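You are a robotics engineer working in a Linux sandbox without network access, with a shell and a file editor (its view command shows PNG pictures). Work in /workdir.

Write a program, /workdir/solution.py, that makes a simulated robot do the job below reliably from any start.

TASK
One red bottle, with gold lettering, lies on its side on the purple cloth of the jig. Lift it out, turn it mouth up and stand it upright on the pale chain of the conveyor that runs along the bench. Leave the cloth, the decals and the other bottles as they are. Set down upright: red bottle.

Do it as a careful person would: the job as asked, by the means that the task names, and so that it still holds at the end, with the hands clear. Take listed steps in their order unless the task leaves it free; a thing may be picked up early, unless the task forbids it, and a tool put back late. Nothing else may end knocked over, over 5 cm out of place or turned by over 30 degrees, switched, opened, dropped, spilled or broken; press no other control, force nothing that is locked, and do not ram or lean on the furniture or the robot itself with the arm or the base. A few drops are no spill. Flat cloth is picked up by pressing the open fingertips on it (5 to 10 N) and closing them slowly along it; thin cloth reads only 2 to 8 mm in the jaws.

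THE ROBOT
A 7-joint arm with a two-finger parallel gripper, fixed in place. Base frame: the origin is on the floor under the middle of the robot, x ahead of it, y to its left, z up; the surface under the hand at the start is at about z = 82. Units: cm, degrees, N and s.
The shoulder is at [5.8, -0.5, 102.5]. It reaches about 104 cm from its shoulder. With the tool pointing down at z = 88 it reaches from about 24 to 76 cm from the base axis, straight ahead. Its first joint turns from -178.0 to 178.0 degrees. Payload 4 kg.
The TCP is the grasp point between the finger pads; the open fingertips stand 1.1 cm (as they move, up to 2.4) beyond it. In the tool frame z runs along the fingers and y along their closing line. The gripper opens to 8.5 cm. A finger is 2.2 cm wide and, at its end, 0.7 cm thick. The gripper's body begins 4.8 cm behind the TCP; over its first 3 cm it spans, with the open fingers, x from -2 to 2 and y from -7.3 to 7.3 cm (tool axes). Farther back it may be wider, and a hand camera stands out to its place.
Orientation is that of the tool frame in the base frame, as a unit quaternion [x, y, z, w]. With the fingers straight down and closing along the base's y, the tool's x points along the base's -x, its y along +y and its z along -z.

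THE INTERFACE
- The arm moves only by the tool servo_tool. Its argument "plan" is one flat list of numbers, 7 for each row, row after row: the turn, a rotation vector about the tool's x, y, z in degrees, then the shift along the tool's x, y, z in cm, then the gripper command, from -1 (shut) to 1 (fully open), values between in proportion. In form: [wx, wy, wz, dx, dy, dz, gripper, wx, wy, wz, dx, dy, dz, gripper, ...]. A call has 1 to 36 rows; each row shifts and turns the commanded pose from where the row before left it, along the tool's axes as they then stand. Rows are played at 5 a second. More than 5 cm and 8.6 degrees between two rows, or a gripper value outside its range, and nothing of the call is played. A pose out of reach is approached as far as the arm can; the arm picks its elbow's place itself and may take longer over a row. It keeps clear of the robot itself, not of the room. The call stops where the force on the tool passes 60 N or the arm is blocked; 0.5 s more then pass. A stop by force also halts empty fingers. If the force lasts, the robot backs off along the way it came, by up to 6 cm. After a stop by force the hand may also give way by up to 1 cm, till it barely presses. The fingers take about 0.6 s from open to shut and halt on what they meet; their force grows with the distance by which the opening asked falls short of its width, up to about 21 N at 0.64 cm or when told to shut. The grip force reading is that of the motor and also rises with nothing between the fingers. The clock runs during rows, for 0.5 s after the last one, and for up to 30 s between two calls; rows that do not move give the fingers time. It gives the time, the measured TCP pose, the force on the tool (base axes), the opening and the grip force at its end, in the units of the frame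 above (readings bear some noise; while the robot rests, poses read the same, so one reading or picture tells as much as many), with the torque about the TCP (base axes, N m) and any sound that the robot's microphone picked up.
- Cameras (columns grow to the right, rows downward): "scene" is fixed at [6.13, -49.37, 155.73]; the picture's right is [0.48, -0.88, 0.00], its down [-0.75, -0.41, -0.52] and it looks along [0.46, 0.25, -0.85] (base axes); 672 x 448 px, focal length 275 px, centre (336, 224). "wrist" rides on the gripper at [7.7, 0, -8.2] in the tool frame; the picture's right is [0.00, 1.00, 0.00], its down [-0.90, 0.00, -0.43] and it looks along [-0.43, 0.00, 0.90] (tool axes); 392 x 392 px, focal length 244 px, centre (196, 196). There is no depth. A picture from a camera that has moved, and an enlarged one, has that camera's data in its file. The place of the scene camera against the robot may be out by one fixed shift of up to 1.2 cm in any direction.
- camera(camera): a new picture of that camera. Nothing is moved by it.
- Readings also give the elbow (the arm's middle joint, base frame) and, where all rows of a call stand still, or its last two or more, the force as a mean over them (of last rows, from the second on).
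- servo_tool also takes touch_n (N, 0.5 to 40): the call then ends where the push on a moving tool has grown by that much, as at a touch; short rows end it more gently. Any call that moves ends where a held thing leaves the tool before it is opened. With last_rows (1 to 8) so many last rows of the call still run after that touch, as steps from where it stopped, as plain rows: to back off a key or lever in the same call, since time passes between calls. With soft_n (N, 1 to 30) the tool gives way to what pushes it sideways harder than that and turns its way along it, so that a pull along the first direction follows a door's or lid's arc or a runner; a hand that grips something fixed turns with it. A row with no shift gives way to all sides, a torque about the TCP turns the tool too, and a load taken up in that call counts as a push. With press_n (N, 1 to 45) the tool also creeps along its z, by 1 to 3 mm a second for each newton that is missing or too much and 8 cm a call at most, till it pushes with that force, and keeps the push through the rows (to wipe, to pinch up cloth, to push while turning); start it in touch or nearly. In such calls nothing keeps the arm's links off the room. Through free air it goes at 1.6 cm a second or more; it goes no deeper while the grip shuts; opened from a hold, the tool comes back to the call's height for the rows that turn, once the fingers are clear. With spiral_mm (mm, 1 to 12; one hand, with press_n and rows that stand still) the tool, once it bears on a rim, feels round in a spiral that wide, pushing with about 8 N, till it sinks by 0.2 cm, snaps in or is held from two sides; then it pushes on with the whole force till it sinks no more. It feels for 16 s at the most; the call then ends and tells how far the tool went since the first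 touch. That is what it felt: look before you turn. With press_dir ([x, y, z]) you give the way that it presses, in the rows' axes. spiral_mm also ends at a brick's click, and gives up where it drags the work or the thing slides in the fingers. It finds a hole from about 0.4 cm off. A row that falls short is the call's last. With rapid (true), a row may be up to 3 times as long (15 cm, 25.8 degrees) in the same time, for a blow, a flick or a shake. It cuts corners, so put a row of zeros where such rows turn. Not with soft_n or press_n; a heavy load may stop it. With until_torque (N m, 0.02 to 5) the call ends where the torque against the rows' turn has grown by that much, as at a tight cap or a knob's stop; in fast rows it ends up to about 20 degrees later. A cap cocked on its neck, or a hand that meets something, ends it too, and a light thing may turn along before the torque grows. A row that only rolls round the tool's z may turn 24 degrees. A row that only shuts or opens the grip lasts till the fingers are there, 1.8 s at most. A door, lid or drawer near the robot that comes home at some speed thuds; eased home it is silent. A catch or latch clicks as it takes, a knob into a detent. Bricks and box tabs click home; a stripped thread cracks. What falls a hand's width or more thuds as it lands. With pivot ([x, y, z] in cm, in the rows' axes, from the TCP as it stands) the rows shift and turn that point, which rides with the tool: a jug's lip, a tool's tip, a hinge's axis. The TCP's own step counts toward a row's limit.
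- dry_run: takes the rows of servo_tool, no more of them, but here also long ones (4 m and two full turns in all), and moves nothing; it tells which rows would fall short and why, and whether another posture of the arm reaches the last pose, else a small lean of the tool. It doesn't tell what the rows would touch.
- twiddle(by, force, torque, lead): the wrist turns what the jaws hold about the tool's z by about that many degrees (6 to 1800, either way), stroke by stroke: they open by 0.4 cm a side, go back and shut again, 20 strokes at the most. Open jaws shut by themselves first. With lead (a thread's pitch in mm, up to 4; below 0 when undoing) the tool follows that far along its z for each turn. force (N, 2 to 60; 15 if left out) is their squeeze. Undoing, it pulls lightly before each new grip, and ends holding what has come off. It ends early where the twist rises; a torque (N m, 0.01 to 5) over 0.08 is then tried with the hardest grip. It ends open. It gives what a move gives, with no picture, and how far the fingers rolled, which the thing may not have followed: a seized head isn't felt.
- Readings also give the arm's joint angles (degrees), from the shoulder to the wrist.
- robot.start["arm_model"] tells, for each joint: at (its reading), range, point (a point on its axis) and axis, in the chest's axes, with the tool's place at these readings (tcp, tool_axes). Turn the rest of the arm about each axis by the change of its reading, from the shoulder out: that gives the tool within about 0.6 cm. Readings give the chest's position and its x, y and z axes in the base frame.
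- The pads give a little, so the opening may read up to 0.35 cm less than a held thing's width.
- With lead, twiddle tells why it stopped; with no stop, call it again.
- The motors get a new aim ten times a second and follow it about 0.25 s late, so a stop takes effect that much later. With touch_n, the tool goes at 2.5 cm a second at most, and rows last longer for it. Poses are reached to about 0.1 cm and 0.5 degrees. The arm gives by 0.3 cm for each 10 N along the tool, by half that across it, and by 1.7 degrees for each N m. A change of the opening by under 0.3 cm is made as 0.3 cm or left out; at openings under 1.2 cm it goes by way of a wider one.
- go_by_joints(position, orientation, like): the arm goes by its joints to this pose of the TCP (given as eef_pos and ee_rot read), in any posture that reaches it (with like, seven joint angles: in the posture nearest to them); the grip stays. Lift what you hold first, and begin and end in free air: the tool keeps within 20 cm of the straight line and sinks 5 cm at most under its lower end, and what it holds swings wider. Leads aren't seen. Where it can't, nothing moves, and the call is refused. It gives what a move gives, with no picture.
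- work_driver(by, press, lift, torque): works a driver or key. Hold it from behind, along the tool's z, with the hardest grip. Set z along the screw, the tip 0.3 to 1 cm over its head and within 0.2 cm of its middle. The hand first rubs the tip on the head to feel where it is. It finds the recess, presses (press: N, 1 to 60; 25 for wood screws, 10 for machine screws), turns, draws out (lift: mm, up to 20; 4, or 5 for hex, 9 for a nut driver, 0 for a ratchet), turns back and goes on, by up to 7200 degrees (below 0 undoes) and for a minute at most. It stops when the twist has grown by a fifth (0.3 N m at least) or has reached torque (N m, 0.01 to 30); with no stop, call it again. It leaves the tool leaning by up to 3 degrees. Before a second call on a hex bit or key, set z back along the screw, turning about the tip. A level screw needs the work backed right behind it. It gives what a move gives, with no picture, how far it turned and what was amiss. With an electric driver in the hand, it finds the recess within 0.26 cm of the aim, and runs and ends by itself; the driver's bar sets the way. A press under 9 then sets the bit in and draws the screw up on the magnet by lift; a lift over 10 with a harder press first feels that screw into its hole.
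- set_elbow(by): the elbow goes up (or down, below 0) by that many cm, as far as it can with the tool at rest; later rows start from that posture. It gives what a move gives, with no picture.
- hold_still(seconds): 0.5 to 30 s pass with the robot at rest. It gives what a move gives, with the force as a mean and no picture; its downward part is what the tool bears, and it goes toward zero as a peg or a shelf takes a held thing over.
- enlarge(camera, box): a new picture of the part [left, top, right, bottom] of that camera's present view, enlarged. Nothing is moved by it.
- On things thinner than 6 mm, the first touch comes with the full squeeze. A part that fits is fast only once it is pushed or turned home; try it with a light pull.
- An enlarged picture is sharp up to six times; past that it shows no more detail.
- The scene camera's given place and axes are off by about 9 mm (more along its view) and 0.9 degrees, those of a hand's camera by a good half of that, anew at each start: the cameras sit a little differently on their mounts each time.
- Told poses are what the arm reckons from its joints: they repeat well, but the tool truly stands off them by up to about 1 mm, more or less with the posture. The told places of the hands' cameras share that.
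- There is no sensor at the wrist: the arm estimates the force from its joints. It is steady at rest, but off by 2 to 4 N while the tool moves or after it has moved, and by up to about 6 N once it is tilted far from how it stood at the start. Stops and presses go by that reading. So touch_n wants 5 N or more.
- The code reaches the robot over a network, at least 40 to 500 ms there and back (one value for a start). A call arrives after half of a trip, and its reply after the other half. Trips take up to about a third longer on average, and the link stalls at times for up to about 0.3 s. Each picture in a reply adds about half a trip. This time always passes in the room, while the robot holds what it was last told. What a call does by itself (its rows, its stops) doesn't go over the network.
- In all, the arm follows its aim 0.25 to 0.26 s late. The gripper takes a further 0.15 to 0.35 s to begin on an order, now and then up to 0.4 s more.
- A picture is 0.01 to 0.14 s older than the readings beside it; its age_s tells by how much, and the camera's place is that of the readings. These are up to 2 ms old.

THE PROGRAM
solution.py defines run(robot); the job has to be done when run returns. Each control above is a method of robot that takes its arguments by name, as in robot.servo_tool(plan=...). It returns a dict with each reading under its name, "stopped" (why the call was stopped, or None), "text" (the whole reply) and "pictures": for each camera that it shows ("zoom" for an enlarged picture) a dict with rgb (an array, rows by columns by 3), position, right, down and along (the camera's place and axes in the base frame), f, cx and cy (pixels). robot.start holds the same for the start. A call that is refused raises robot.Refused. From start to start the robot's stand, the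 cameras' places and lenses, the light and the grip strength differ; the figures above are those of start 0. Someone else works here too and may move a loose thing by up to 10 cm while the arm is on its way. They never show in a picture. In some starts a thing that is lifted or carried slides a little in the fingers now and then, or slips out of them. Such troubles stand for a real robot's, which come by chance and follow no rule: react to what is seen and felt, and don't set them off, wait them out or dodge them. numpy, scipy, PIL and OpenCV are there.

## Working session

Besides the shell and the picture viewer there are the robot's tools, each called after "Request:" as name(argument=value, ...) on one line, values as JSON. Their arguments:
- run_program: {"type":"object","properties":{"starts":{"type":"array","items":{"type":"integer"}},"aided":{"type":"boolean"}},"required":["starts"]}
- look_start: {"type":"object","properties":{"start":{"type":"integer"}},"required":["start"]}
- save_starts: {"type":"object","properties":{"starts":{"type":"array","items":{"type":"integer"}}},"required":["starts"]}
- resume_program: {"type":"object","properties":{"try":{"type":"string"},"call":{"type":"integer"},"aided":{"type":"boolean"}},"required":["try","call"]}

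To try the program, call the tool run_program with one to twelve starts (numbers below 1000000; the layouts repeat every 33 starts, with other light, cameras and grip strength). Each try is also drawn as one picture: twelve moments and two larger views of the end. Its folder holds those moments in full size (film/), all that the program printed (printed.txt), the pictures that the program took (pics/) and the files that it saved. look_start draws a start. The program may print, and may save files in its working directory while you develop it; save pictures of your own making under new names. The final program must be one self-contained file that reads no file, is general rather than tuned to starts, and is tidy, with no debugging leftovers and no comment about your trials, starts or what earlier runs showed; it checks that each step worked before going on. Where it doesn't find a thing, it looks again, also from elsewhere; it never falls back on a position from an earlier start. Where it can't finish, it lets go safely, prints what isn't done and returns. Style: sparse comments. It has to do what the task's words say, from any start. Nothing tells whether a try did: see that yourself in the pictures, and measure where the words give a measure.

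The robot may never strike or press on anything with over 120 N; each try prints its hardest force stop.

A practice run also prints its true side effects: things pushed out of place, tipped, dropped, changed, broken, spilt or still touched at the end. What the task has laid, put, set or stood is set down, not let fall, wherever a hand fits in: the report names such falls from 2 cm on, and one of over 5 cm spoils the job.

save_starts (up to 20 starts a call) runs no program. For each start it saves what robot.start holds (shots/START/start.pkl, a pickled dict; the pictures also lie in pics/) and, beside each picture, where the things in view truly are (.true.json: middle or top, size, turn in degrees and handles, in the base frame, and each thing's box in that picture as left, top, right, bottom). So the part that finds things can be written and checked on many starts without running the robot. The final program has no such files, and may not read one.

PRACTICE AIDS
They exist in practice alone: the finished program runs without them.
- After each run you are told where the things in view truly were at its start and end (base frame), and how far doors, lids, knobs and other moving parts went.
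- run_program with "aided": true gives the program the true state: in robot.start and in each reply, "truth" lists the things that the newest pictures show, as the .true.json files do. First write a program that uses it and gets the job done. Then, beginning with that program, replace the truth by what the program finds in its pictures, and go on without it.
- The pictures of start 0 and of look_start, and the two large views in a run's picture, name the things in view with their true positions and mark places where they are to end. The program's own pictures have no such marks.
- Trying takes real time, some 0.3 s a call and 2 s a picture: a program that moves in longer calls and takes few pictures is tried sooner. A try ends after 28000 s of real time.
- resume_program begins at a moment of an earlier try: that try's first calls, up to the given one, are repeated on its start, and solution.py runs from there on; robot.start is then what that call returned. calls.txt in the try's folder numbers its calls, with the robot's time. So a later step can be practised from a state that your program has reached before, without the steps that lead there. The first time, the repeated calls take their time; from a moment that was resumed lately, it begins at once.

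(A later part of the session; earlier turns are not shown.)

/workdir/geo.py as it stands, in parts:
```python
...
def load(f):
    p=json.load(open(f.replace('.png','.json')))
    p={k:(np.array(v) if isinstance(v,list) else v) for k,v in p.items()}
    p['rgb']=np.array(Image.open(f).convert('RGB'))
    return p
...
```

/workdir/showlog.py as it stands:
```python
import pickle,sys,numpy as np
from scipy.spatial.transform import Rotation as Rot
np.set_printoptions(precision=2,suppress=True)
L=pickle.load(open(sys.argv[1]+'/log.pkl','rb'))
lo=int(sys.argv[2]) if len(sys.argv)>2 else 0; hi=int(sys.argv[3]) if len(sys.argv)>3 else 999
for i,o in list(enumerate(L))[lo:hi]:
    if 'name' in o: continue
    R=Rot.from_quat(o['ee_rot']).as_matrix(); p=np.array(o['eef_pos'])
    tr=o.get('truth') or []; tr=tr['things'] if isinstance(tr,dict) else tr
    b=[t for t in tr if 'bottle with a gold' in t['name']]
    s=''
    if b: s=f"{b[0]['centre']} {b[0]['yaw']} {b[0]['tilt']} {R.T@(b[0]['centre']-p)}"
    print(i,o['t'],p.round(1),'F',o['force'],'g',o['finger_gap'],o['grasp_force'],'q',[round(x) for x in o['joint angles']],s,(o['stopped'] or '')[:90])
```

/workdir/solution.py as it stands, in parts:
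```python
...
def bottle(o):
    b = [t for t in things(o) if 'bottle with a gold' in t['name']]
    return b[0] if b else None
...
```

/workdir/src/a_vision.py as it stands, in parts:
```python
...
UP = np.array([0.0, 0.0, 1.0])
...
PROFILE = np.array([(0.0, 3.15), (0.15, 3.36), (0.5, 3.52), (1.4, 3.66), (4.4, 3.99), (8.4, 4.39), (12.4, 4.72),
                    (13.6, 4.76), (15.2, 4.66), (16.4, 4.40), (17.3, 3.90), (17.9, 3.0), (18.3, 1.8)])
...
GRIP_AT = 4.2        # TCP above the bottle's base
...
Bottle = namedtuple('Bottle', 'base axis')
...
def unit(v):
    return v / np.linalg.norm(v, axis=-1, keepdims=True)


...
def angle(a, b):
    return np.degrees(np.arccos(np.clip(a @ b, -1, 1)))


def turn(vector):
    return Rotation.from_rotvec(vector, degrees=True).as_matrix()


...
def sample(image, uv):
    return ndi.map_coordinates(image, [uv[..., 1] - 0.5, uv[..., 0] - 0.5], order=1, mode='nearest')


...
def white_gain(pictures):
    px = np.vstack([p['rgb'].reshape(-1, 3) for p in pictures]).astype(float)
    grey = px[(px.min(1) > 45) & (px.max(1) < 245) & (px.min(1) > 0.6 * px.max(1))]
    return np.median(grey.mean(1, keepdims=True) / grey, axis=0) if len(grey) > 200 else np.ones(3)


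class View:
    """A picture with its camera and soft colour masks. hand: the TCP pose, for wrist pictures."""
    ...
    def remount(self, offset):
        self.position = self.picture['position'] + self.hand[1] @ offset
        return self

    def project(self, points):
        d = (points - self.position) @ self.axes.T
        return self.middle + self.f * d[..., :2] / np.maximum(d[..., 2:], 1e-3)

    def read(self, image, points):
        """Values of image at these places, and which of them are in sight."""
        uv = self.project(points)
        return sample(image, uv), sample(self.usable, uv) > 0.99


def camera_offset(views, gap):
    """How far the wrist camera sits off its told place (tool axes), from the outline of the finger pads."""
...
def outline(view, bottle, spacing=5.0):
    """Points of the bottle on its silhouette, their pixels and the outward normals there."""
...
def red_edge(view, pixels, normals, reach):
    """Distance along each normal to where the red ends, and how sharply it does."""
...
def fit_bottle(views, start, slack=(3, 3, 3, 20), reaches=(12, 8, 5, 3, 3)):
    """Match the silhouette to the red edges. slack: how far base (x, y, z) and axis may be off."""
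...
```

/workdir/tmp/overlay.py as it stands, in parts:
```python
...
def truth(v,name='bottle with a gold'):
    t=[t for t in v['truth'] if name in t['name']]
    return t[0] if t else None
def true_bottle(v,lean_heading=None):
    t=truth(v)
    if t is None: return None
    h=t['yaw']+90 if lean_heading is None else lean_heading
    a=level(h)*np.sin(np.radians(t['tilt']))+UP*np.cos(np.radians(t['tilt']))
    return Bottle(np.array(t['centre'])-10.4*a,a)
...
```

View /workdir/tmp/m.png

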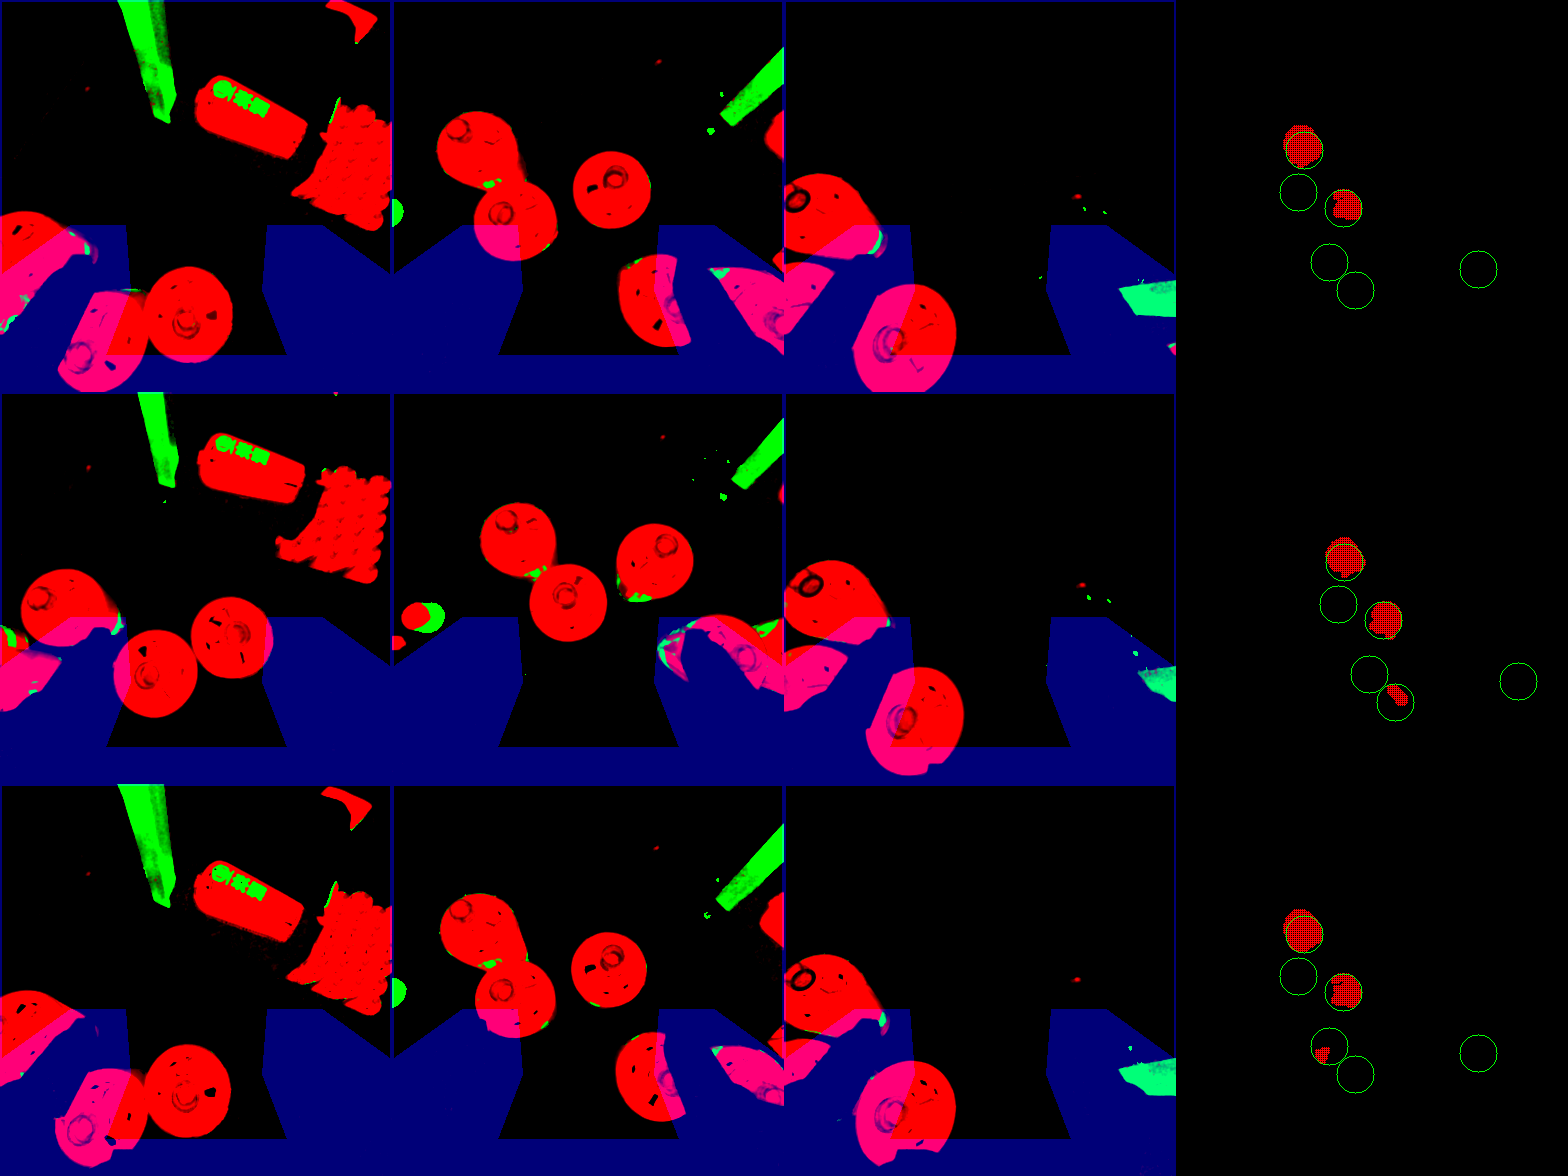

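```bash
cd /workdir; for s in 0 2 3; do echo == $s; python showlog.py runs/006_start$s 14 60 | cut -c1-210; done; cat > tmp/rail.py <<'E'
exec(open('tmp/overlay.py').read().split("if __name__")[0])
V=pickle.load(open(f'runs/006_start0/views.pkl','rb'))
g=white_gain([V[k] for k in ('v1','v2')])
W={k:View(v,g,(v['p'],v['R'])) for k,v in V.items() if k not in('start','lost')}
off,sc=camera_offset([W[k] for k in ('v1','v2','v3','v4')],V['v1']['gap'])
row=[]
for k in ('v4','e0','e1'):
    w=W[k].remount(off); im=cv2.resize(V[k]['rgb'],None,fx=1.7,fy=1.7)
    for (x,z,col) in ((84.4,85.4,(255,0,0)),(72.6,85.4,(255,0,0)),(85,91,(0,255,0)),(86,90,(0,0,255))):
        for y in np.arange(-70,0,2.0):
            p=w.project(np.array([x,y,z])); cv2.circle(im,tuple((p*1.7).astype(int)),1,col,-1)
    row.append(im)
Image.fromarray(np.hstack(row)).save('tmp/m.png')
E
python tmp/rail.py
```

```text
== 0
14 29.5 [ 24.6 -50.6  88.6] F [2.7, -0.8, -0.1] g 8.53 0.1 q [77, -55, 115, 82, 50, 75, 34] [30.7, -50.7, 88.5] -91.0 90 [6.15 0.02 0.03] 
15 32.1 [ 24.6 -50.6  87.6] F [1.3, 0.1, 1.3] g 8.53 0.1 q [76, -55, 115, 83, 51, 74, 34] [30.7, -50.7, 88.5] -91.0 90 [ 6.15  0.01 -0.9 ] stopped in row 8: the force on the tool changed by as much as was asked
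17 35.0 [ 24.5 -50.6  87.6] F [2.1, 0.1, 0.8] g 7.88 20.8 q [76, -55, 115, 83, 51, 74, 34] [30.7, -50.7, 88.5] -91.0 89 [ 6.16 -0.03 -0.87] 
19 38.4 [ 23.5 -50.6  92.6] F [-0.1, -0.1, -6.7] g 7.88 20.7 q [75, -52, 112, 79, 48, 80, 37] [29.7, -50.7, 92.8] -91.0 97 [ 6.21  0.01 -0.19] 
21 44.0 [ 22.  -47.9 108.9] F [0.2, -1.9, -3.7] g 7.88 21.1 q [32, -82, 76, 98, 21, 50, 59] [23.4, -48.0, 114.9] -94.0 22 [ 6.16  0.02 -0.15] 
23 51.4 [ 78.5 -40.8 100. ] F [-0.4, -3.1, -3.9] g 7.88 20.5 q [108, -74, 114, 88, 14, -30, 52] [78.9, -40.9, 106.2] -105.0 12 [ 6.18 -0.04 -0.15] 
25 54.4 [ 79.6 -40.8  92. ] F [-0.2, -3.1, -2.9] g 7.88 20.8 q [110, -86, 114, 85, 23, -32, 53] [79.9, -40.8, 98.1] -105.0 12 [ 6.15 -0.11 -0.22] 
27 58.3 [ 79.6 -40.8  89.9] F [0.6, -3.4, 1.2] g 7.88 21.3 q [109, -88, 114, 84, 26, -32, 53] [79.6, -40.7, 96.1] -104.0 8 [ 6.19 -0.08 -0.54] stopped in row 11: the force on the tool changed by as much as was 
28 60.1 [ 79.6 -40.8  89.8] F [-0.3, -2.8, 2.3] g 7.88 21.0 q [109, -88, 114, 84, 26, -32, 53] [79.5, -40.8, 96.1] -104.0 7 [ 6.23 -0.01 -0.66] stopped in row 4: the force on the tool changed by as much as was 
29 61.9 [ 79.6 -40.9  89.8] F [1.0, -4.6, 2.4] g 7.88 21.5 q [109, -88, 114, 84, 25, -32, 53] [79.3, -40.8, 96.1] -104.0 5 [ 6.24 -0.01 -0.87] stopped in row 4: the force on the tool changed by as much as was a
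30 63.6 [ 79.6 -40.9  89.8] F [0.0, -4.0, 2.9] g 7.88 20.6 q [109, -88, 114, 84, 25, -31, 53] [79.3, -40.8, 96.0] -104.0 5 [ 6.18 -0.03 -0.9 ] stopped in row 4: the force on the tool changed by as much as was a
31 65.4 [ 79.6 -40.8  89.8] F [0.3, -4.1, 1.9] g 7.88 20.9 q [110, -88, 114, 84, 25, -31, 53] [79.3, -40.7, 96.0] -104.0 4 [ 6.18 -0.09 -0.96] stopped in row 5: the force on the tool changed by as much as was a
33 68.5 [ 79.5 -40.8  89.9] F [-1.1, -3.8, 5.6] g 8.53 0.0 q [109, -88, 114, 84, 26, -33, 53] [79.0, -40.6, 95.8] -104.0 0 [ 5.81 -0.09 -1.01] 
35 73.0 [ 72.8 -38.9  90.1] F [0.0, -3.8, 2.5] g 8.53 0.1 q [102, -87, 115, 99, 26, -40, 56] [79.0, -40.6, 95.8] -104.0 0 [6.2  0.02 5.96] 
37 76.2 [ 63.2 -36.3 108.9] F [1.1, -3.9, 3.4] g 8.53 0.0 q [88, -48, 108, 112, -3, -21, 49] [79.0, -40.6, 95.8] -104.0 0 [-8.47  0.12 19.23] 
== 2
14 28.2 [ 19.6 -55.6  88.5] F [-1.2, 0.5, 0.1] g 8.53 0.0 q [71, -66, 101, 74, 63, 87, 38] [25.7, -55.7, 88.5] -91.0 90 [6.13 0.   0.06] 
15 31.4 [ 19.5 -55.6  87.6] F [-0.4, 0.2, 0.5] g 8.53 0.1 q [70, -66, 101, 76, 64, 85, 37] [25.7, -55.7, 88.5] -91.0 90 [ 6.21  0.01 -0.9 ] stopped in row 11: the force on the tool changed by as much as was ask
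17 34.1 [ 19.5 -55.6  87.6] F [-0.8, 0.3, 1.8] g 7.88 25.6 q [70, -66, 101, 75, 64, 86, 37] [25.7, -55.7, 88.5] -91.0 89 [ 6.2  -0.03 -0.94] 
19 37.4 [ 18.5 -55.5  92.5] F [-0.9, 0.3, -7.7] g 7.88 25.5 q [70, -62, 99, 72, 61, 90, 40] [24.7, -55.6, 92.8] -91.0 96 [ 6.22  0.   -0.32] 
21 42.9 [ 17.  -53.1 109. ] F [-1.6, 0.1, -8.6] g 7.88 25.1 q [37, -90, 66, 84, 33, 66, 54] [19.6, -53.2, 114.7] -92.0 31 [ 6.18 -0.1   1.03] 
23 50.5 [ 73.4 -45.4 100.1] F [-1.4, 0.2, -8.5] g 7.83 24.6 q [101, -72, 118, 90, 29, -27, 36] [75.1, -45.8, 106.1] -99.0 22 [ 6.15 -0.06  1.18] 
25 53.2 [ 74.6 -45.8  92. ] F [-2.4, -0.1, -7.1] g 7.83 24.3 q [103, -82, 119, 86, 36, -30, 36] [76.2, -46.3, 98.1] -99.0 22 [6.18 0.03 1.13] 
27 57.1 [ 74.6 -45.9  90.2] F [-2.1, 0.2, -3.2] g 7.83 24.5 q [103, -84, 119, 86, 38, -30, 37] [76.2, -46.3, 96.2] -99.0 22 [ 6.17 -0.01  1.16] stopped in row 11: the force on the tool changed by as much as was
28 58.8 [ 74.6 -45.9  90.1] F [-1.5, 1.1, -4.3] g 7.83 24.7 q [103, -85, 119, 85, 39, -30, 37] [76.2, -46.3, 96.2] -99.0 22 [ 6.18 -0.03  1.18] stopped in row 4: the force on the tool changed by as much as was 
29 60.6 [ 74.6 -45.8  90.2] F [-2.4, 1.3, -4.3] g 7.83 24.6 q [103, -85, 119, 86, 39, -30, 37] [76.2, -46.2, 96.2] -99.0 22 [ 6.16 -0.03  1.16] stopped in row 5: the force on the tool changed by as much as was 
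30 62.4 [ 74.6 -45.9  90.1] F [-2.2, 1.8, -4.1] g 7.83 24.8 q [103, -85, 118, 85, 39, -30, 37] [76.1, -46.3, 96.2] -99.0 22 [ 6.17 -0.02  1.11] stopped in row 4: the force on the tool changed by as much as was 
31 64.1 [ 74.6 -45.8  90.2] F [-1.8, 1.3, -3.3] g 7.83 25.1 q [103, -85, 118, 85, 38, -29, 37] [76.3, -46.3, 96.2] -99.0 22 [6.18 0.01 1.18] stopped in row 4: the force on the tool changed by as much as was ask
33 66.6 [ 74.2 -46.   90.2] F [-5.4, 2.0, -0.2] g 8.53 0.1 q [102, -85, 119, 86, 38, -30, 37] [79.1, -48.1, 94.6] -101.0 53 [4.87 0.78 4.83] 
35 70.3 [ 67.6 -44.1  90.8] F [-2.1, 0.0, -3.0] g 8.53 0.3 q [95, -82, 120, 99, 37, -35, 40] [73.6, -48.3, 92.0] -116.0 70 [1.84 2.49 6.69] 
37 74.2 [ 58.3 -41.4 109.6] F [-1.0, 0.3, -2.6] g 8.53 0.0 q [79, -48, 108, 110, 19, -13, 30] [62.5, -53.1, 87.5] -4.0 85 [-19.41  10.2   12.71] 
== 3
14 29.1 [ 24.5 -50.5  88.5] F [-0.9, -2.0, -0.2] g 8.51 0.0 q [77, -54, 116, 82, 49, 74, 35] [30.7, -50.7, 88.5] -91.0 90 [ 6.18  0.08 -0.03] 
15 31.6 [ 24.5 -50.6  87.6] F [-0.7, 0.6, 1.1] g 8.51 0.0 q [77, -55, 117, 83, 50, 73, 35] [30.8, -50.7, 88.5] -91.0 90 [ 6.31 -0.01 -0.86] stopped in row 9: the force on the tool changed by as much as was aske
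17 34.0 [ 24.5 -50.6  87.7] F [-1.1, -3.5, 0.5] g 7.88 23.3 q [77, -54, 117, 83, 50, 73, 34] [30.8, -50.7, 88.5] -91.0 89 [ 6.33 -0.03 -0.81] 
19 37.0 [ 23.5 -50.6  92.6] F [-1.0, 0.5, -6.6] g 7.88 23.5 q [75, -51, 114, 80, 47, 79, 37] [29.7, -50.7, 92.6] -91.0 98 [ 6.2   0.03 -0.07] 
21 42.1 [ 21.8 -48.  109. ] F [2.9, 3.2, -8.6] g 7.88 23.9 q [32, -81, 77, 98, 19, 50, 61] [23.3, -48.2, 115.0] -95.0 22 [ 6.21  0.02 -0.1 ] 
23 49.4 [ 78.4 -40.5 100. ] F [4.2, 2.4, -6.7] g 7.88 23.7 q [108, -76, 112, 89, 14, -30, 55] [78.9, -40.6, 106.3] -105.0 13 [ 6.27 -0.   -0.04] 
25 52.5 [ 79.6 -40.8  91.9] F [3.8, 3.0, -6.5] g 7.88 23.8 q [109, -87, 112, 85, 23, -31, 55] [80.1, -40.9, 98.1] -105.0 13 [ 6.26  0.02 -0.04] 
27 55.9 [ 79.6 -40.8  89.9] F [4.7, 3.3, -2.5] g 7.88 23.5 q [109, -89, 112, 84, 25, -33, 55] [79.9, -40.8, 96.2] -105.0 11 [ 6.28 -0.03 -0.18] stopped in row 11: the force on the tool changed by as much as was
28 57.4 [ 79.6 -40.8  89.8] F [4.3, 2.3, -3.6] g 7.88 23.7 q [109, -88, 113, 84, 24, -32, 56] [79.5, -40.7, 96.1] -105.0 6 [ 6.29 -0.04 -0.75] stopped in row 4: the force on the tool changed by as much as was a
29 59.1 [ 79.6 -40.8  89.7] F [2.5, 2.3, -1.1] g 7.88 23.3 q [109, -88, 113, 84, 23, -32, 56] [79.4, -40.7, 96.1] -105.0 5 [ 6.32 -0.01 -0.85] stopped in row 4: the force on the tool changed by as much as was a
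30 60.8 [ 79.6 -40.7  89.7] F [3.9, 2.6, -1.2] g 7.88 23.5 q [110, -88, 113, 84, 23, -31, 55] [79.4, -40.7, 96.0] -105.0 4 [ 6.27 -0.   -0.9 ] stopped in row 5: the force on the tool changed by as much as was a
31 62.5 [ 79.6 -40.8  89.7] F [4.6, 3.0, -2.1] g 7.88 24.0 q [109, -88, 113, 84, 23, -31, 56] [79.3, -40.7, 96.1] -105.0 4 [ 6.35 -0.03 -0.97] stopped in row 4: the force on the tool changed by as much as was a
33 65.6 [ 79.6 -40.8  89.6] F [4.0, 2.7, -0.5] g 8.51 0.0 q [110, -88, 113, 84, 22, -31, 56] [79.1, -40.6, 95.8] -105.0 0 [ 6.08 -0.09 -1.26] 
35 69.0 [ 72.8 -38.9  90.2] F [5.0, 4.2, -0.2] g 8.51 0.0 q [101, -88, 114, 99, 25, -39, 58] [79.1, -40.6, 95.8] -105.0 0 [ 6.09 -0.01  6.04] 
37 72.5 [ 63.1 -36.4 108.9] F [4.1, 2.5, -1.1] g 8.51 0.1 q [88, -49, 108, 112, -5, -22, 52] [79.1, -40.6, 95.8] -105.0 0 [-8.48 -0.04 19.31] 
```

View /workdir/tmp/m.png

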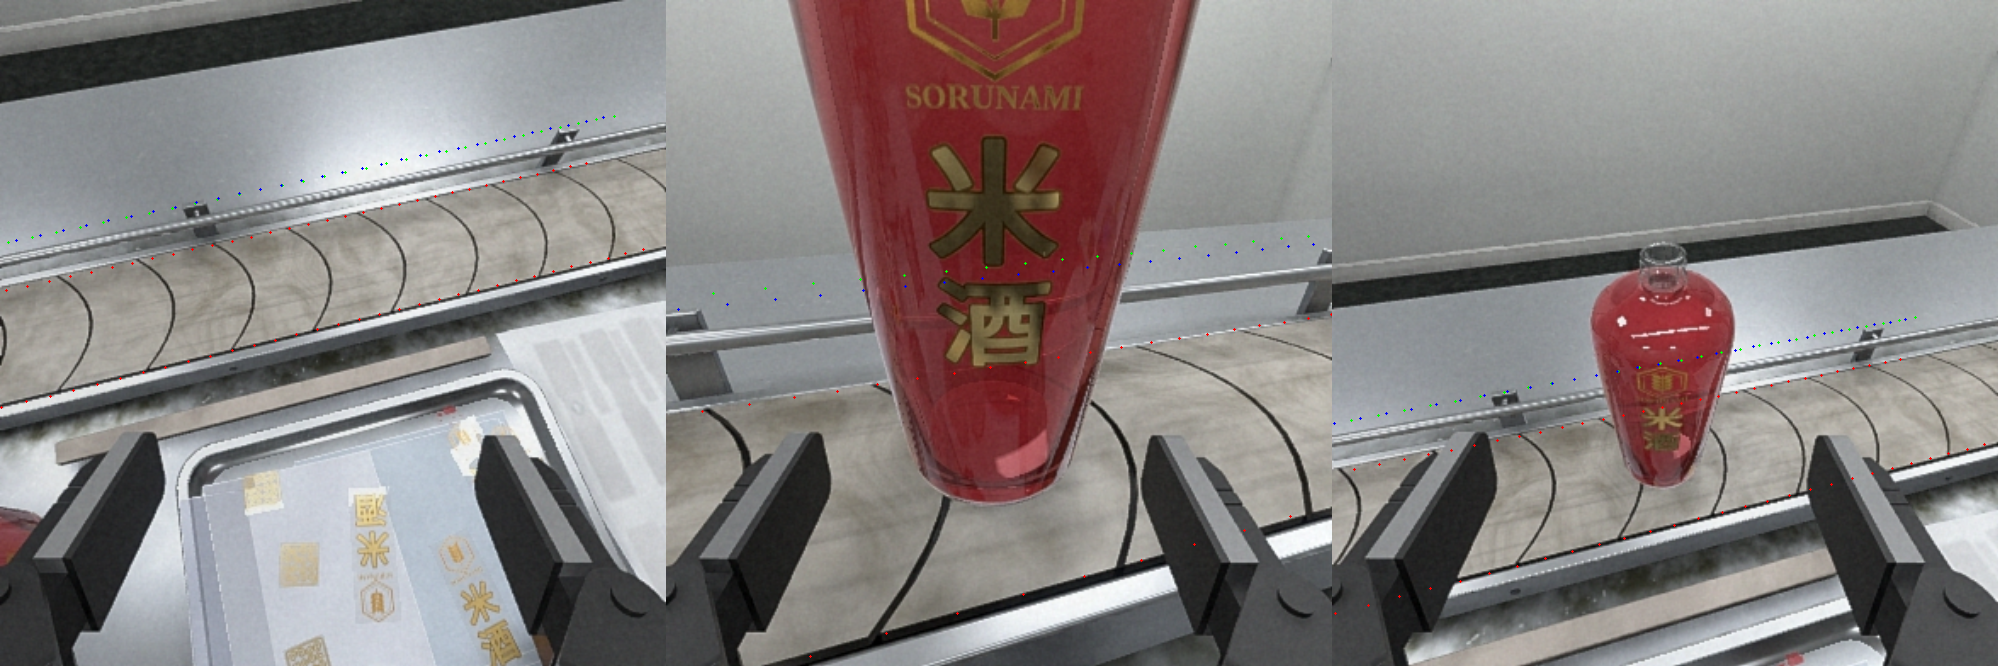

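```bash
cd /workdir; cat > tmp/track.py <<'E'
exec(open('tmp/overlay.py').read().split("if __name__")[0])
import time
from scipy.optimize import minimize
np.set_printoptions(precision=2,suppress=True,linewidth=170)
def gold(view,g):
    rgb = cv2.GaussianBlur(view.picture['rgb'].astype(np.float32)*np.float32(g),(0,0),0.7)
    r,g,b=np.moveaxis(rgb,-1,0)
    return np.clip((g-b)/(r+12)/0.2,0,1)
class Lettering:
    def __init__(self, view, bottle):
        towards = view.position - bottle.base
        facing = unit(towards - (towards @ bottle.axis) * bottle.axis)
        h, phi = [a.ravel() for a in np.meshgrid(np.arange(3, 13, 0.1), np.arange(-0.6, 0.6, 0.025))]
        r = np.interp(h, *PROFILE.T)
        own = np.c_[h, r * np.sin(phi), -r * np.cos(phi)]
        value, seen = view.read(view.gold, bottle.base + own @ np.array([bottle.axis, np.cross(bottle.axis, facing), -facing]))
        self.own, self.value = own[seen], value[seen]
    def match(self, view, image, poses, every=1):
        tcp, axes = view.hand
        spin = Rotation.from_rotvec(poses[:, 3:], degrees=True).as_matrix()
        own = self.own[::every] - [GRIP_AT, 0, 0]
        uv = view.project(tcp + (np.einsum('kij,nj->kni', spin, own) + poses[:, None, :3]) @ axes.T)
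        weight = np.clip((np.minimum(uv, 392 - uv).min(-1)) / 10, 0, 1) + 1e-6
        a, b = sample(image, uv), self.value[::every]
        mean = lambda v: (v * weight).sum(1, keepdims=True) / weight.sum(1, keepdims=True)
        a, b = a - mean(a), b - mean(b)
        return (mean(a * b) / np.sqrt((mean(a * a) + 0.005) * (mean(b * b) + 0.005)))[:, 0] * np.minimum(weight.mean(1) / 0.3, 1)
    def track(self, view):
        x, z, lean = [a.ravel() for a in np.meshgrid(np.arange(-2, 2.1, 0.3), np.arange(-1.5, 1.6, 0.3), np.arange(-6, 46, 4))]
        poses = np.c_[x, 0 * x, z, 0 * x, -lean, 0 * x]
        image = cv2.GaussianBlur(view.gold, (0, 0), 8)
        best = poses[self.match(view, image, poses, 7).argmax()]
        scale = np.array([0.1, 0.1, 0.1, 2, 2, 2])
        for blur in (8, 3):
            image = cv2.GaussianBlur(view.gold, (0, 0), blur)
            prior=np.array([0,0,0,1,0,1])*0.0002
            res = minimize(lambda x: -self.match(view, image, (x*scale)[None],2)[0]+(prior*x**2).sum(), best/scale, method='BFGS', options=dict(eps=0.02,maxiter=40))
            best = res.x*scale
        return best, -res.fun
for s in range(5):
    V=pickle.load(open(f'runs/006_start{s}/views.pkl','rb'))
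    g=white_gain([V[k] for k in ('v1','v2')])
    W={k:View(v,g,(v['p'],v['R'])) for k,v in V.items() if k not in('start','lost')}
    off,sc=camera_offset([W[k] for k in ('v1','v2','v3','v4')],V['v1']['gap'])
    for w in W.values(): w.remount(off); w.gold=gold(w,g)
    tb=true_bottle(V['v6'])
    b=fit_bottle([W[k] for k in ('v1','v5','v6')],tb)
    print(s,b.base-tb.base,b.axis)
    b=Bottle(np.r_[b.base[:2],V['h0']['p'][2]+0.9],unit(b.axis*[1,1,0]))
    L=Lettering(W['v6'],b)
    for k in ('h0','h1','h2','h3','h4','h5','h6','h7'):
        if k not in W: continue
        t=time.time(); x,sc=L.track(W[k]); p,R=W[k].hand
        ax=R@turn(x[3:])[:,0]; c=p+R@x[:3]+(10.4-GRIP_AT)*ax
        tr=truth(V[k])
        print('  ',k,x,round(sc,2),'tilt',round(angle(ax,UP),1),tr['tilt'],'dc',R.T@(c-tr['centre']),round(time.time()-t,2))
E
python tmp/track.py
```

```text
0 [-0.18 -0.15 -0.07] [ 1.   -0.01 -0.04]
   h0 [-0.38  0.22 -0.85 -0.7  -0.72 -0.6 ] 0.92 tilt 90.8 90 dc [-0.33  0.14  0.13] 0.78
   h1 [-0.37  0.16 -0.82 -0.57 -0.79 -0.37] 0.93 tilt 90.9 90 dc [-0.33  0.15  0.13] 0.67
   h2 [-0.16  0.03 -0.67  0.65 -6.48 -0.09] 0.97 tilt 96.7 97 dc [-0.21  0.01  0.12] 0.54
   h3 [-0.22  0.09 -0.9   0.51 -7.56 -0.2 ] 0.96 tilt 22.3 22 dc [-0.23  0.05  0.07] 0.85
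   h4 [-0.26  0.06 -0.86  1.17 -7.17 -0.12] 0.96 tilt 12.5 12 dc [-0.29  0.08  0.07] 0.61
   h5 [-0.21  0.09 -0.87  0.68 -7.39 -0.24] 0.96 tilt 12.3 12 dc [-0.21  0.16  0.14] 0.68
   h6 [-0.22  0.03 -0.61  0.94  1.84  0.26] 0.89 tilt 4.1 4 dc [-0.21  0.16  0.15] 0.69
   h7 [-0.66  0.09 -0.39  0.24  4.44  0.28] 0.88 tilt 0.4 0 dc [-0.28  0.21  0.14] 0.81
1 [-0.06 -0.12 -0.21] [ 1.   -0.02  0.  ]
   h0 [-0.23  0.15 -0.83 -1.49 -0.91  0.17] 0.96 tilt 90.3 89 dc [-0.19  0.1   0.12] 0.96
   h1 [-0.08  0.01 -0.75 -1.36 -0.31  0.46] 0.96 tilt 89.8 89 dc [-0.2   0.09  0.1 ] 0.63
   h2 [ -0.88   0.16   4.38  -1.55 -10.14   0.34] 0.93 tilt 99.5 89 dc [-0.85  0.29  0.37] 0.79
2 [-0.22  0.1  -0.08] [ 1.   -0.03 -0.05]
   h0 [ 0.06  0.05 -0.72  1.12  2.44  0.22] 0.78 tilt 87.1 90 dc [ 0.04  0.06 -0.08] 0.73
   h1 [-0.18  0.01 -0.71  1.03  1.43  0.04] 0.81 tilt 88.4 89 dc [-0.18  0.04  0.07] 0.73
   h2 [-0.21  0.01 -0.89  0.31 -6.28  0.46] 0.94 tilt 96.3 96 dc [-0.27  0.06  0.11] 0.64
   h3 [ -0.1   -0.07  -0.63   3.27 -15.65   0.74] 0.94 tilt 30.7 31 dc [-0.31  0.06  0.01] 0.82
   h4 [ -0.2    0.12  -0.68   4.91 -18.08   1.24] 0.95 tilt 23.3 22 dc [-0.45  0.23  0.07] 0.84
   h5 [ -0.15   0.03  -0.73   6.54 -17.73   1.4 ] 0.95 tilt 22.8 22 dc [-0.43  0.04  0.03] 0.71
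   h6 [ -0.2   -0.02  -0.77   7.29 -18.12   1.62] 0.95 tilt 23.3 22 dc [-0.49  0.02 -0.02] 0.74
   h7 [  1.66  -1.    -0.06  31.9  -21.34   6.48] 0.7 tilt 27.1 53 dc [ 2.64 -1.75 -2.57] 0.57
3 [-0.46 -0.02 -0.26] [ 1.   -0.02 -0.05]
   h0 [-0.42  0.07 -0.76  0.59 -1.06  0.18] 0.94 tilt 91.1 90 dc [-0.54  0.1   0.21] 0.78
   h1 [-0.42  0.01 -0.72  0.64 -1.09  0.22] 0.95 tilt 91.0 89 dc [-0.55  0.06  0.21] 0.78
   h2 [-0.41  0.02 -0.96  0.72 -9.86  0.31] 0.94 tilt 100.3 98 dc [-0.5   0.01  0.17] 0.68
   h3 [-0.42  0.04 -0.95  1.04 -9.84  0.43] 0.95 tilt 24.3 22 dc [-0.55  0.07  0.11] 0.61
   h4 [ -0.4    0.02  -0.96   0.78 -10.05   0.38] 0.96 tilt 15.0 13 dc [-0.56  0.06  0.17] 0.56
   h5 [-0.42  0.01 -0.96  0.48 -9.87  0.49] 0.96 tilt 14.8 13 dc [-0.57  0.04  0.15] 0.65
   h6 [-0.34  0.03 -0.59  0.35  1.17  0.63] 0.95 tilt 5.0 4 dc [-0.5   0.13  0.26] 0.72
   h7 [-0.51  0.01 -0.38  0.67  5.85 -0.04] 0.95 tilt 0.7 0 dc [-0.42  0.11  0.25] 0.72
4 [-0.04 -0.05  0.05] [ 1.   -0.02 -0.02]
   h0 [-0.08  0.13 -0.87 -0.09 -1.56 -0.39] 0.95 tilt 91.3 89 dc [-0.18  0.17  0.21] 0.77
   h1 [-0.1   0.14 -0.87  0.06 -1.76 -0.52] 0.95 tilt 91.4 89 dc [-0.19  0.17  0.23] 0.67
   h2 [ 0.01  0.05 -0.86  0.96 -7.6  -0.44] 0.96 tilt 97.6 96 dc [-0.05  0.06  0.12] 0.73
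   h3 [-0.04  0.07 -0.97  1.01 -7.49 -0.27] 0.96 tilt 22.2 21 dc [-0.08  0.06  0.17] 0.61
   h4 [-0.03  0.04 -0.9   1.21 -7.58 -0.35] 0.96 tilt 12.4 11 dc [-0.19  0.03  0.2 ] 0.69
   h5 [-0.04  0.06 -0.91  1.25 -7.5  -0.24] 0.96 tilt 12.7 11 dc [-0.18  0.02  0.17] 0.62
   h6 [-0.1   0.13 -0.71  0.18  1.27 -0.43] 0.87 tilt 3.7 2 dc [-0.18  0.07  0.21] 0.74
   h7 [-0.54  0.15 -0.65  0.35  2.38  0.08] 0.79 tilt 2.9 0 dc [-0.49  0.1   0.32] 0.7
```

```bash
cd /workdir; cat > tmp/prof.py <<'E'
exec(open('tmp/overlay.py').read().split("if __name__")[0])
np.set_printoptions(precision=2,suppress=True,linewidth=170)
D={}
for s in range(5):
    V=pickle.load(open(f'runs/006_start{s}/views.pkl','rb'))
    g=white_gain([V[k] for k in ('v1','v2')])
    W={k:View(v,g,(v['p'],v['R'])) for k,v in V.items() if k not in('start','lost')}
    off,sc=camera_offset([W[k] for k in ('v1','v2','v3','v4')],V['v1']['gap'])
    for k in ('v1','v5','v6','e0','e1'):
        if k not in W or (k[0]=='e' and s==2): continue
        w=W[k].remount(off); b=true_bottle(V[k])
        P,px,n=outline(w,b,2); sh,sharp=red_edge(w,px,n,8)
        h=(P-b.base)@b.axis; d=(P-w.position)@w.axes[2]
        D.setdefault(k,[]).append(np.c_[h,sh*d/w.f,sharp,np.sign(n[:,0]) if k!='v1' else np.sign(n[:,1]),np.full(len(h),s)])
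bins=[-1,0.05,0.3,1,2,4,6,8,10,12,14,16,17,17.7,19]
print(bins)
for k,v in D.items():
    v=np.vstack(v); v=v[v[:,2]>0.25]
    def m(a,b,v):
        x=[np.median(v[(v[:,0]>a)&(v[:,0]<=b)&(v[:,3]==sg),1]) if ((v[:,0]>a)&(v[:,0]<=b)&(v[:,3]==sg)).sum()>1 else np.nan for sg in(-1,1)]
        return np.mean(x)
    print(k,np.array([m(a,b,v) for a,b in zip(bins,bins[1:])]))
    if k in('v5','v6'):
        for s in range(5): print('   ',s,np.array([m(a,b,v[v[:,4]==s]) for a,b in zip(bins,bins[1:])]))
E
python tmp/prof.py
```

```text
[-1, 0.05, 0.3, 1, 2, 4, 6, 8, 10, 12, 14, 16, 17, 17.7, 19]
v1 [ 0.16 -0.07 -0.13 -0.08 -0.08 -0.17 -0.17 -0.17 -0.13 -0.13  0.04  0.08 -0.07  0.02]
v5 [ 0.08  0.08  0.03  0.03 -0.08 -0.1  -0.13 -0.12 -0.12 -0.15  0.04  0.14  0.13  0.09]
    0 [ 0.05  0.05  0.04  0.   -0.08 -0.03 -0.   -0.12 -0.1  -0.14  0.1   0.2   0.13  0.23]
    1 [ 0.   -0.08 -0.17 -0.14 -0.16 -0.13 -0.05 -0.08 -0.17 -0.17  0.01  0.17  0.2   0.28]
    2 [ 0.05 -0.17 -0.04 -0.05 -0.03 -0.03 -0.21 -0.22 -0.19 -0.18  0.    0.25  0.22   nan]
    3 [ 0.21  0.19  0.08  0.06 -0.11 -0.13 -0.16 -0.18 -0.15 -0.17  0.02  0.02 -0.01 -0.01]
    4 [ 0.15  0.04  0.03  0.    0.   -0.04 -0.05 -0.03 -0.02 -0.11  0.05  0.07 -0.01  0.01]
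v6 [ 0.04  0.04  0.01 -0.04 -0.07 -0.1  -0.14 -0.14 -0.13 -0.15   nan   nan   nan   nan]
    0 [  nan  0.03  0.02  0.   -0.02 -0.11 -0.15 -0.16 -0.13 -0.17   nan   nan   nan   nan]
    1 [ 0.03  0.02 -0.04 -0.09 -0.16 -0.17 -0.18 -0.09 -0.08 -0.16   nan   nan   nan   nan]
    2 [ 0.03  0.03 -0.04 -0.21 -0.23 -0.08 -0.08 -0.18 -0.16 -0.16   nan   nan   nan   nan]
    3 [ 0.12  0.13  0.06  0.02  0.02 -0.07 -0.15 -0.18 -0.18 -0.18   nan   nan   nan   nan]
    4 [  nan  0.08  0.02 -0.02 -0.05 -0.05 -0.06 -0.06 -0.05 -0.09   nan   nan   nan   nan]
e0 [  nan -0.05 -0.2  -0.4  -0.24 -0.23 -0.19 -0.15 -0.16 -0.15 -0.04   nan   nan   nan]
e1 [  nan -0.02 -0.64 -0.67 -0.44 -0.31 -0.27 -0.16 -0.19 -0.09  0.11  0.15  0.   -0.09]
```

```bash
cd /workdir; cat > tmp/post.py <<'E'
import sys; sys.path.insert(0,'.')
from kin import *
import json,glob
for s in list(range(35))+[38,49,71]:
    S=pickle.load(open(f'shots/{s}/start.pkl','rb'))
    T=json.load(open(glob.glob(f'shots/{s}/pics/*scene.true.json')[0]))
    T=T['things'] if isinstance(T,dict) else T
    c=[t['centre'] for t in T if 'bottle with a gold' in t['name']][0]
    R=Rot.from_quat(S['ee_rot']).as_matrix()
    print(s,c[:2],np.array(S['eef_pos']),'hd',round(np.degrees(np.arctan2(R[1,0],R[0,0]))),'z',R[2,2].round(2),[round(q) for q in S['joint angles']],np.array(S['elbow']).round(0))
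print(S['arm_model']['range'])
E
python tmp/post.py
```

```text
0 [30.7, -50.7] [ 39.2 -24.  113.8] hd 180 z -1.0 [-20, 13, 22, 75, -5, 93, -139] [ 15.  -4. 143.]
1 [25.7, -60.7] [ 16.  -43.5 109.5] hd 180 z -1.0 [-64, 18, 19, 76, -6, 87, -97] [ 11. -12. 142.]
2 [25.7, -55.7] [ 42.1 -18.5 112.4] hd 180 z -1.0 [-4, 13, 31, 79, -7, 90, -146] [ 16.  -1. 143.]
3 [30.7, -50.7] [ 10.2 -36.2 113.5] hd 180 z -1.0 [-83, 7, 1, 83, 0, 90, -96] [  6.  -5. 144.]
4 [25.7, -60.7] [ 36.2 -24.4 110.3] hd 180 z -1.0 [-27, 10, 15, 85, -3, 85, -138] [ 12.  -4. 144.]
5 [25.7, -55.7] [ 46.    0.3 109.9] hd 180 z -1.0 [-48, 33, -85, 82, 33, 94, 147] [ 20. -17. 138.]
6 [30.7, -50.7] [ 45.8   4.1 110.9] hd 180 z -1.0 [-40, 25, -71, 80, 23, 91, 151] [ 19. -12. 141.]
7 [25.7, -60.7] [  7.9 -45.3 105.9] hd 180 z -1.0 [-74, 20, 20, 80, -7, 81, -86] [ 10. -14. 142.]
8 [25.7, -55.7] [ 29.8 -22.8 112.7] hd 180 z -1.0 [-40, 2, 4, 89, 0, 88, -136] [  7.  -2. 145.]
9 [30.7, -50.7] [ 18.  -33.  116.7] hd 180 z -1.0 [-52, 5, 20, 79, -2, 96, -108] [  8.  -3. 144.]
10 [25.7, -60.7] [ 34.8 -30.1 107.2] hd 180 z -1.0 [-46, 15, 0, 85, 0, 81, -134] [ 13.  -8. 143.]
11 [25.7, -55.7] [ 16.3 -43.  108.5] hd 180 z -1.0 [-61, 18, 23, 78, -7, 85, -97] [ 12. -12. 142.]
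12 [25.7, -60.7] [ 33.  -29.7 106. ] hd -180 z -1.0 [-46, 13, 2, 89, 0, 78, -132] [ 12.  -7. 144.]
13 [25.7, -55.7] [ 30.5 -33.4 106.8] hd 180 z -1.0 [-52, 14, 3, 86, -1, 80, -125] [ 12.  -8. 143.]
14 [25.7, -60.7] [ 44.5   1.4 106.7] hd 180 z -1.0 [-50, 34, -88, 89, 34, 89, 142] [ 20. -18. 138.]
15 [25.7, -55.7] [ 11.1 -36.  111.4] hd 180 z -1.0 [-82, 7, 0, 87, 0, 86, -98] [  6.  -5. 144.]
16 [25.7, -60.7] [ 37.2  -5.5 116.6] hd 180 z -1.0 [104, -34, 65, 85, 32, 107, 148] [ 12. -22. 138.]
17 [25.7, -55.7] [  7.3 -36.9 115.3] hd 180 z -1.0 [-67, 7, 25, 80, -3, 94, -88] [  8.  -5. 144.]
18 [25.7, -60.7] [ 20.  -32.  111.2] hd 180 z -1.0 [-65, 5, 2, 89, 0, 86, -113] [  7.  -3. 144.]
19 [25.7, -55.7] [ 37.3 -27.  116.8] hd -180 z -1.0 [-32, 14, 13, 68, -3, 98, -136] [ 14.  -6. 143.]
20 [25.7, -60.7] [  5.1 -37.3 108.1] hd 180 z -1.0 [-91, 8, 0, 91, 0, 81, -88] [  5.  -6. 144.]
21 [25.7, -55.7] [ 15.6 -34.3 110.7] hd -180 z -1.0 [-74, 6, 1, 89, 0, 85, -105] [  7.  -4. 144.]
22 [25.7, -60.7] [  2.5 -37.6 112.6] hd 180 z -1.0 [-95, 8, 0, 82, 0, 89, -84] [  5.  -6. 144.]
23 [25.7, -55.7] [ 39.2 -27.5 109.8] hd 180 z -1.0 [-22, 17, 25, 78, -7, 87, -133] [ 17.  -5. 143.]
24 [25.7, -55.7] [ 11.  -36.  112.6] hd 180 z -1.0 [-81, 7, 1, 85, 0, 89, -97] [  6.  -5. 144.]
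25 [25.7, -55.7] [ 20.  -31.8 115.8] hd 180 z -1.0 [-66, 5, 0, 81, 0, 94, -113] [  7.  -3. 144.]
26 [25.7, -55.7] [ 10.6 -36.1 114.2] hd 180 z -1.0 [-83, 7, 0, 82, 0, 92, -97] [  6.  -5. 144.]
27 [25.7, -55.7] [ 20.  -41.4 108.3] hd 180 z -1.0 [-57, 17, 21, 80, -6, 84, -103] [ 12. -11. 143.]
28 [25.7, -55.7] [ 32.9 -31.9 109.8] hd 180 z -1.0 [-50, 14, 0, 80, 0, 85, -130] [ 12.  -8. 143.]
29 [25.7, -55.7] [ 44.2 -31.6 107.3] hd -180 z -1.0 [-29, 26, 18, 69, -8, 86, -134] [ 22.  -9. 140.]
30 [25.7, -55.7] [ 46.    0.3 111.6] hd 180 z -1.0 [54, 34, 98, 82, -35, 101, -142] [ 21.  19. 137.]
31 [25.7, -55.7] [ 37.6   0.3 115.6] hd 180 z -1.0 [110, -30, 68, 88, 28, 103, 142] [ 14. -19. 139.]
32 [25.7, -55.7] [ 41.6 -19.9 112.5] hd 180 z -1.0 [-10, 13, 26, 78, -6, 90, -145] [ 16.  -2. 143.]
33 [30.7, -50.7] [ 44.6 -11.5 113.1] hd -180 z -1.0 [7, 12, 32, 78, -6, 91, -156] [ 16.   1. 143.]
34 [25.7, -60.7] [ 20.3 -31.7 114. ] hd 180 z -1.0 [-64, 4, 2, 84, 0, 91, -114] [  7.  -3. 144.]
38 [25.7, -55.7] [ 44.1 -31.8 106.7] hd 180 z -1.0 [-24, 26, 26, 70, -12, 86, -131] [ 23.  -8. 140.]
49 [25.7, -60.7] [ 20.4 -31.6 112.8] hd 180 z -1.0 [-64, 4, 2, 87, 0, 89, -114] [  7.  -3. 144.]
71 [25.7, -55.7] [  8.2 -45.3 106.9] hd -180 z -1.0 [-72, 20, 22, 79, -8, 82, -86] [ 10. -14. 142.]
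[[-175.0, 175.0], [-126.0, 126.0], [-175.0, 175.0], [2.0, 145.0], [-175.0, 175.0], [-117.0, 117.0], [-175.0, 175.0]]
```

```bash
cd /workdir; for s in 0 3; do python showlog.py runs/006_start$s 0 15 | cut -c1-125; done; python showlog.py runs/005_start9 0 45 2>&1| cut -c1-125
```

```text
0 0.0 [ 39.2 -24.  113.8] F [0.0, 0.0, 0.0] g 8.53 0.0 q [-20, 13, 22, 75, -5, 93, -139] [30.7, -50.7, 88.5] -91.0 90 [  8.59
1 4.6 [ 27.  -24.2 116. ] F [-1.5, -3.7, 1.4] g 8.53 0.0 q [-7, -26, 10, 117, 36, 64, -56] [30.7, -50.7, 88.5] -91.0 90 [ 2. 
3 7.9 [ 40.9  -8.7 116. ] F [-1.2, -2.9, 1.4] g 8.53 0.0 q [3, -15, -4, 110, 30, 60, -55] [30.7, -50.7, 88.5] -91.0 90 [-2.45
5 10.8 [ 48. -24. 114.] F [1.0, -0.1, 2.1] g 8.53 0.0 q [43, -22, 68, 114, 7, 26, 18] [30.7, -50.7, 88.5] -91.0 90 [-27.5   2
7 13.5 [ 58. -33. 110.] F [0.8, -1.9, 2.8] g 8.53 0.1 q [90, -25, 116, 99, 14, 23, 13] [30.7, -50.7, 88.5] -91.0 90 [-30.6   
9 19.3 [ 22.  -50.6 106.1] F [1.5, 0.1, 0.7] g 8.53 0.1 q [67, -45, 103, 68, 37, 90, 47] [30.7, -50.7, 88.5] -91.0 90 [ 5.65 
11 21.6 [ 22.3 -50.5  97.5] F [1.8, -0.8, -0.5] g 8.53 0.0 q [73, -49, 110, 76, 45, 85, 40] [30.7, -50.7, 88.5] -91.0 90 [8.3
13 26.9 [ 22.2 -50.6  88.5] F [1.0, -0.7, 1.2] g 8.53 0.2 q [73, -54, 114, 84, 50, 74, 36] [30.7, -50.7, 88.5] -91.0 90 [ 8.4
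14 29.5 [ 24.6 -50.6  88.6] F [2.7, -0.8, -0.1] g 8.53 0.1 q [77, -55, 115, 82, 50, 75, 34] [30.7, -50.7, 88.5] -91.0 90 [6.1
0 0.0 [ 10.2 -36.2 113.6] F [0.0, 0.0, 0.0] g 8.51 0.1 q [-83, 7, 1, 83, 0, 90, -96] [30.7, -50.7, 88.5] -91.0 90 [-20.52 -14
1 5.4 [ 27.  -24.1 115.9] F [1.0, 0.7, -1.2] g 8.51 0.1 q [-25, -25, 1, 116, 29, 58, -47] [30.7, -50.7, 88.5] -91.0 90 [ 2.02
3 8.7 [ 40.8  -8.7 116.1] F [0.8, 0.6, -0.9] g 8.51 0.0 q [-15, -16, -16, 110, 24, 58, -49] [30.7, -50.7, 88.5] -91.0 90 [-2.
5 11.5 [ 48.  -24.1 113.9] F [1.5, 3.7, -1.8] g 8.51 0.2 q [43, -22, 69, 114, 6, 26, 19] [30.7, -50.7, 88.5] -91.0 90 [-27.4 
7 14.4 [ 58.  -32.9 110.1] F [2.2, 3.2, -2.3] g 8.51 0.1 q [90, -25, 117, 99, 13, 23, 13] [30.7, -50.7, 88.5] -91.0 90 [-30.6
9 19.9 [ 22.  -50.5 106. ] F [-0.1, 0.8, -0.7] g 8.51 0.0 q [67, -45, 104, 68, 36, 90, 47] [30.7, -50.7, 88.5] -91.0 90 [ 5.6
11 21.7 [ 22.3 -50.6  97.6] F [-0.7, -0.4, 0.0] g 8.51 0.1 q [74, -48, 112, 76, 44, 84, 41] [30.7, -50.7, 88.5] -91.0 90 [ 8.
13 26.7 [ 22.2 -50.5  88.5] F [0.1, 0.2, 0.4] g 8.51 0.1 q [73, -54, 115, 84, 50, 74, 36] [30.7, -50.7, 88.5] -91.0 90 [ 8.46
14 29.1 [ 24.5 -50.5  88.5] F [-0.9, -2.0, -0.2] g 8.51 0.0 q [77, -54, 116, 82, 49, 74, 35] [30.7, -50.7, 88.5] -91.0 90 [ 6
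Traceback (most recent call last):
  File "/workdir/showlog.py", line 4, in <module>
    L=pickle.load(open(sys.argv[1]+'/log.pkl','rb'))
                  ~~~~^^^^^^^^^^^^^^^^^^^^^^^^^^^^^
FileNotFoundError: [Errno 2] No such file or directory: 'runs/005_start9/log.pkl'
```

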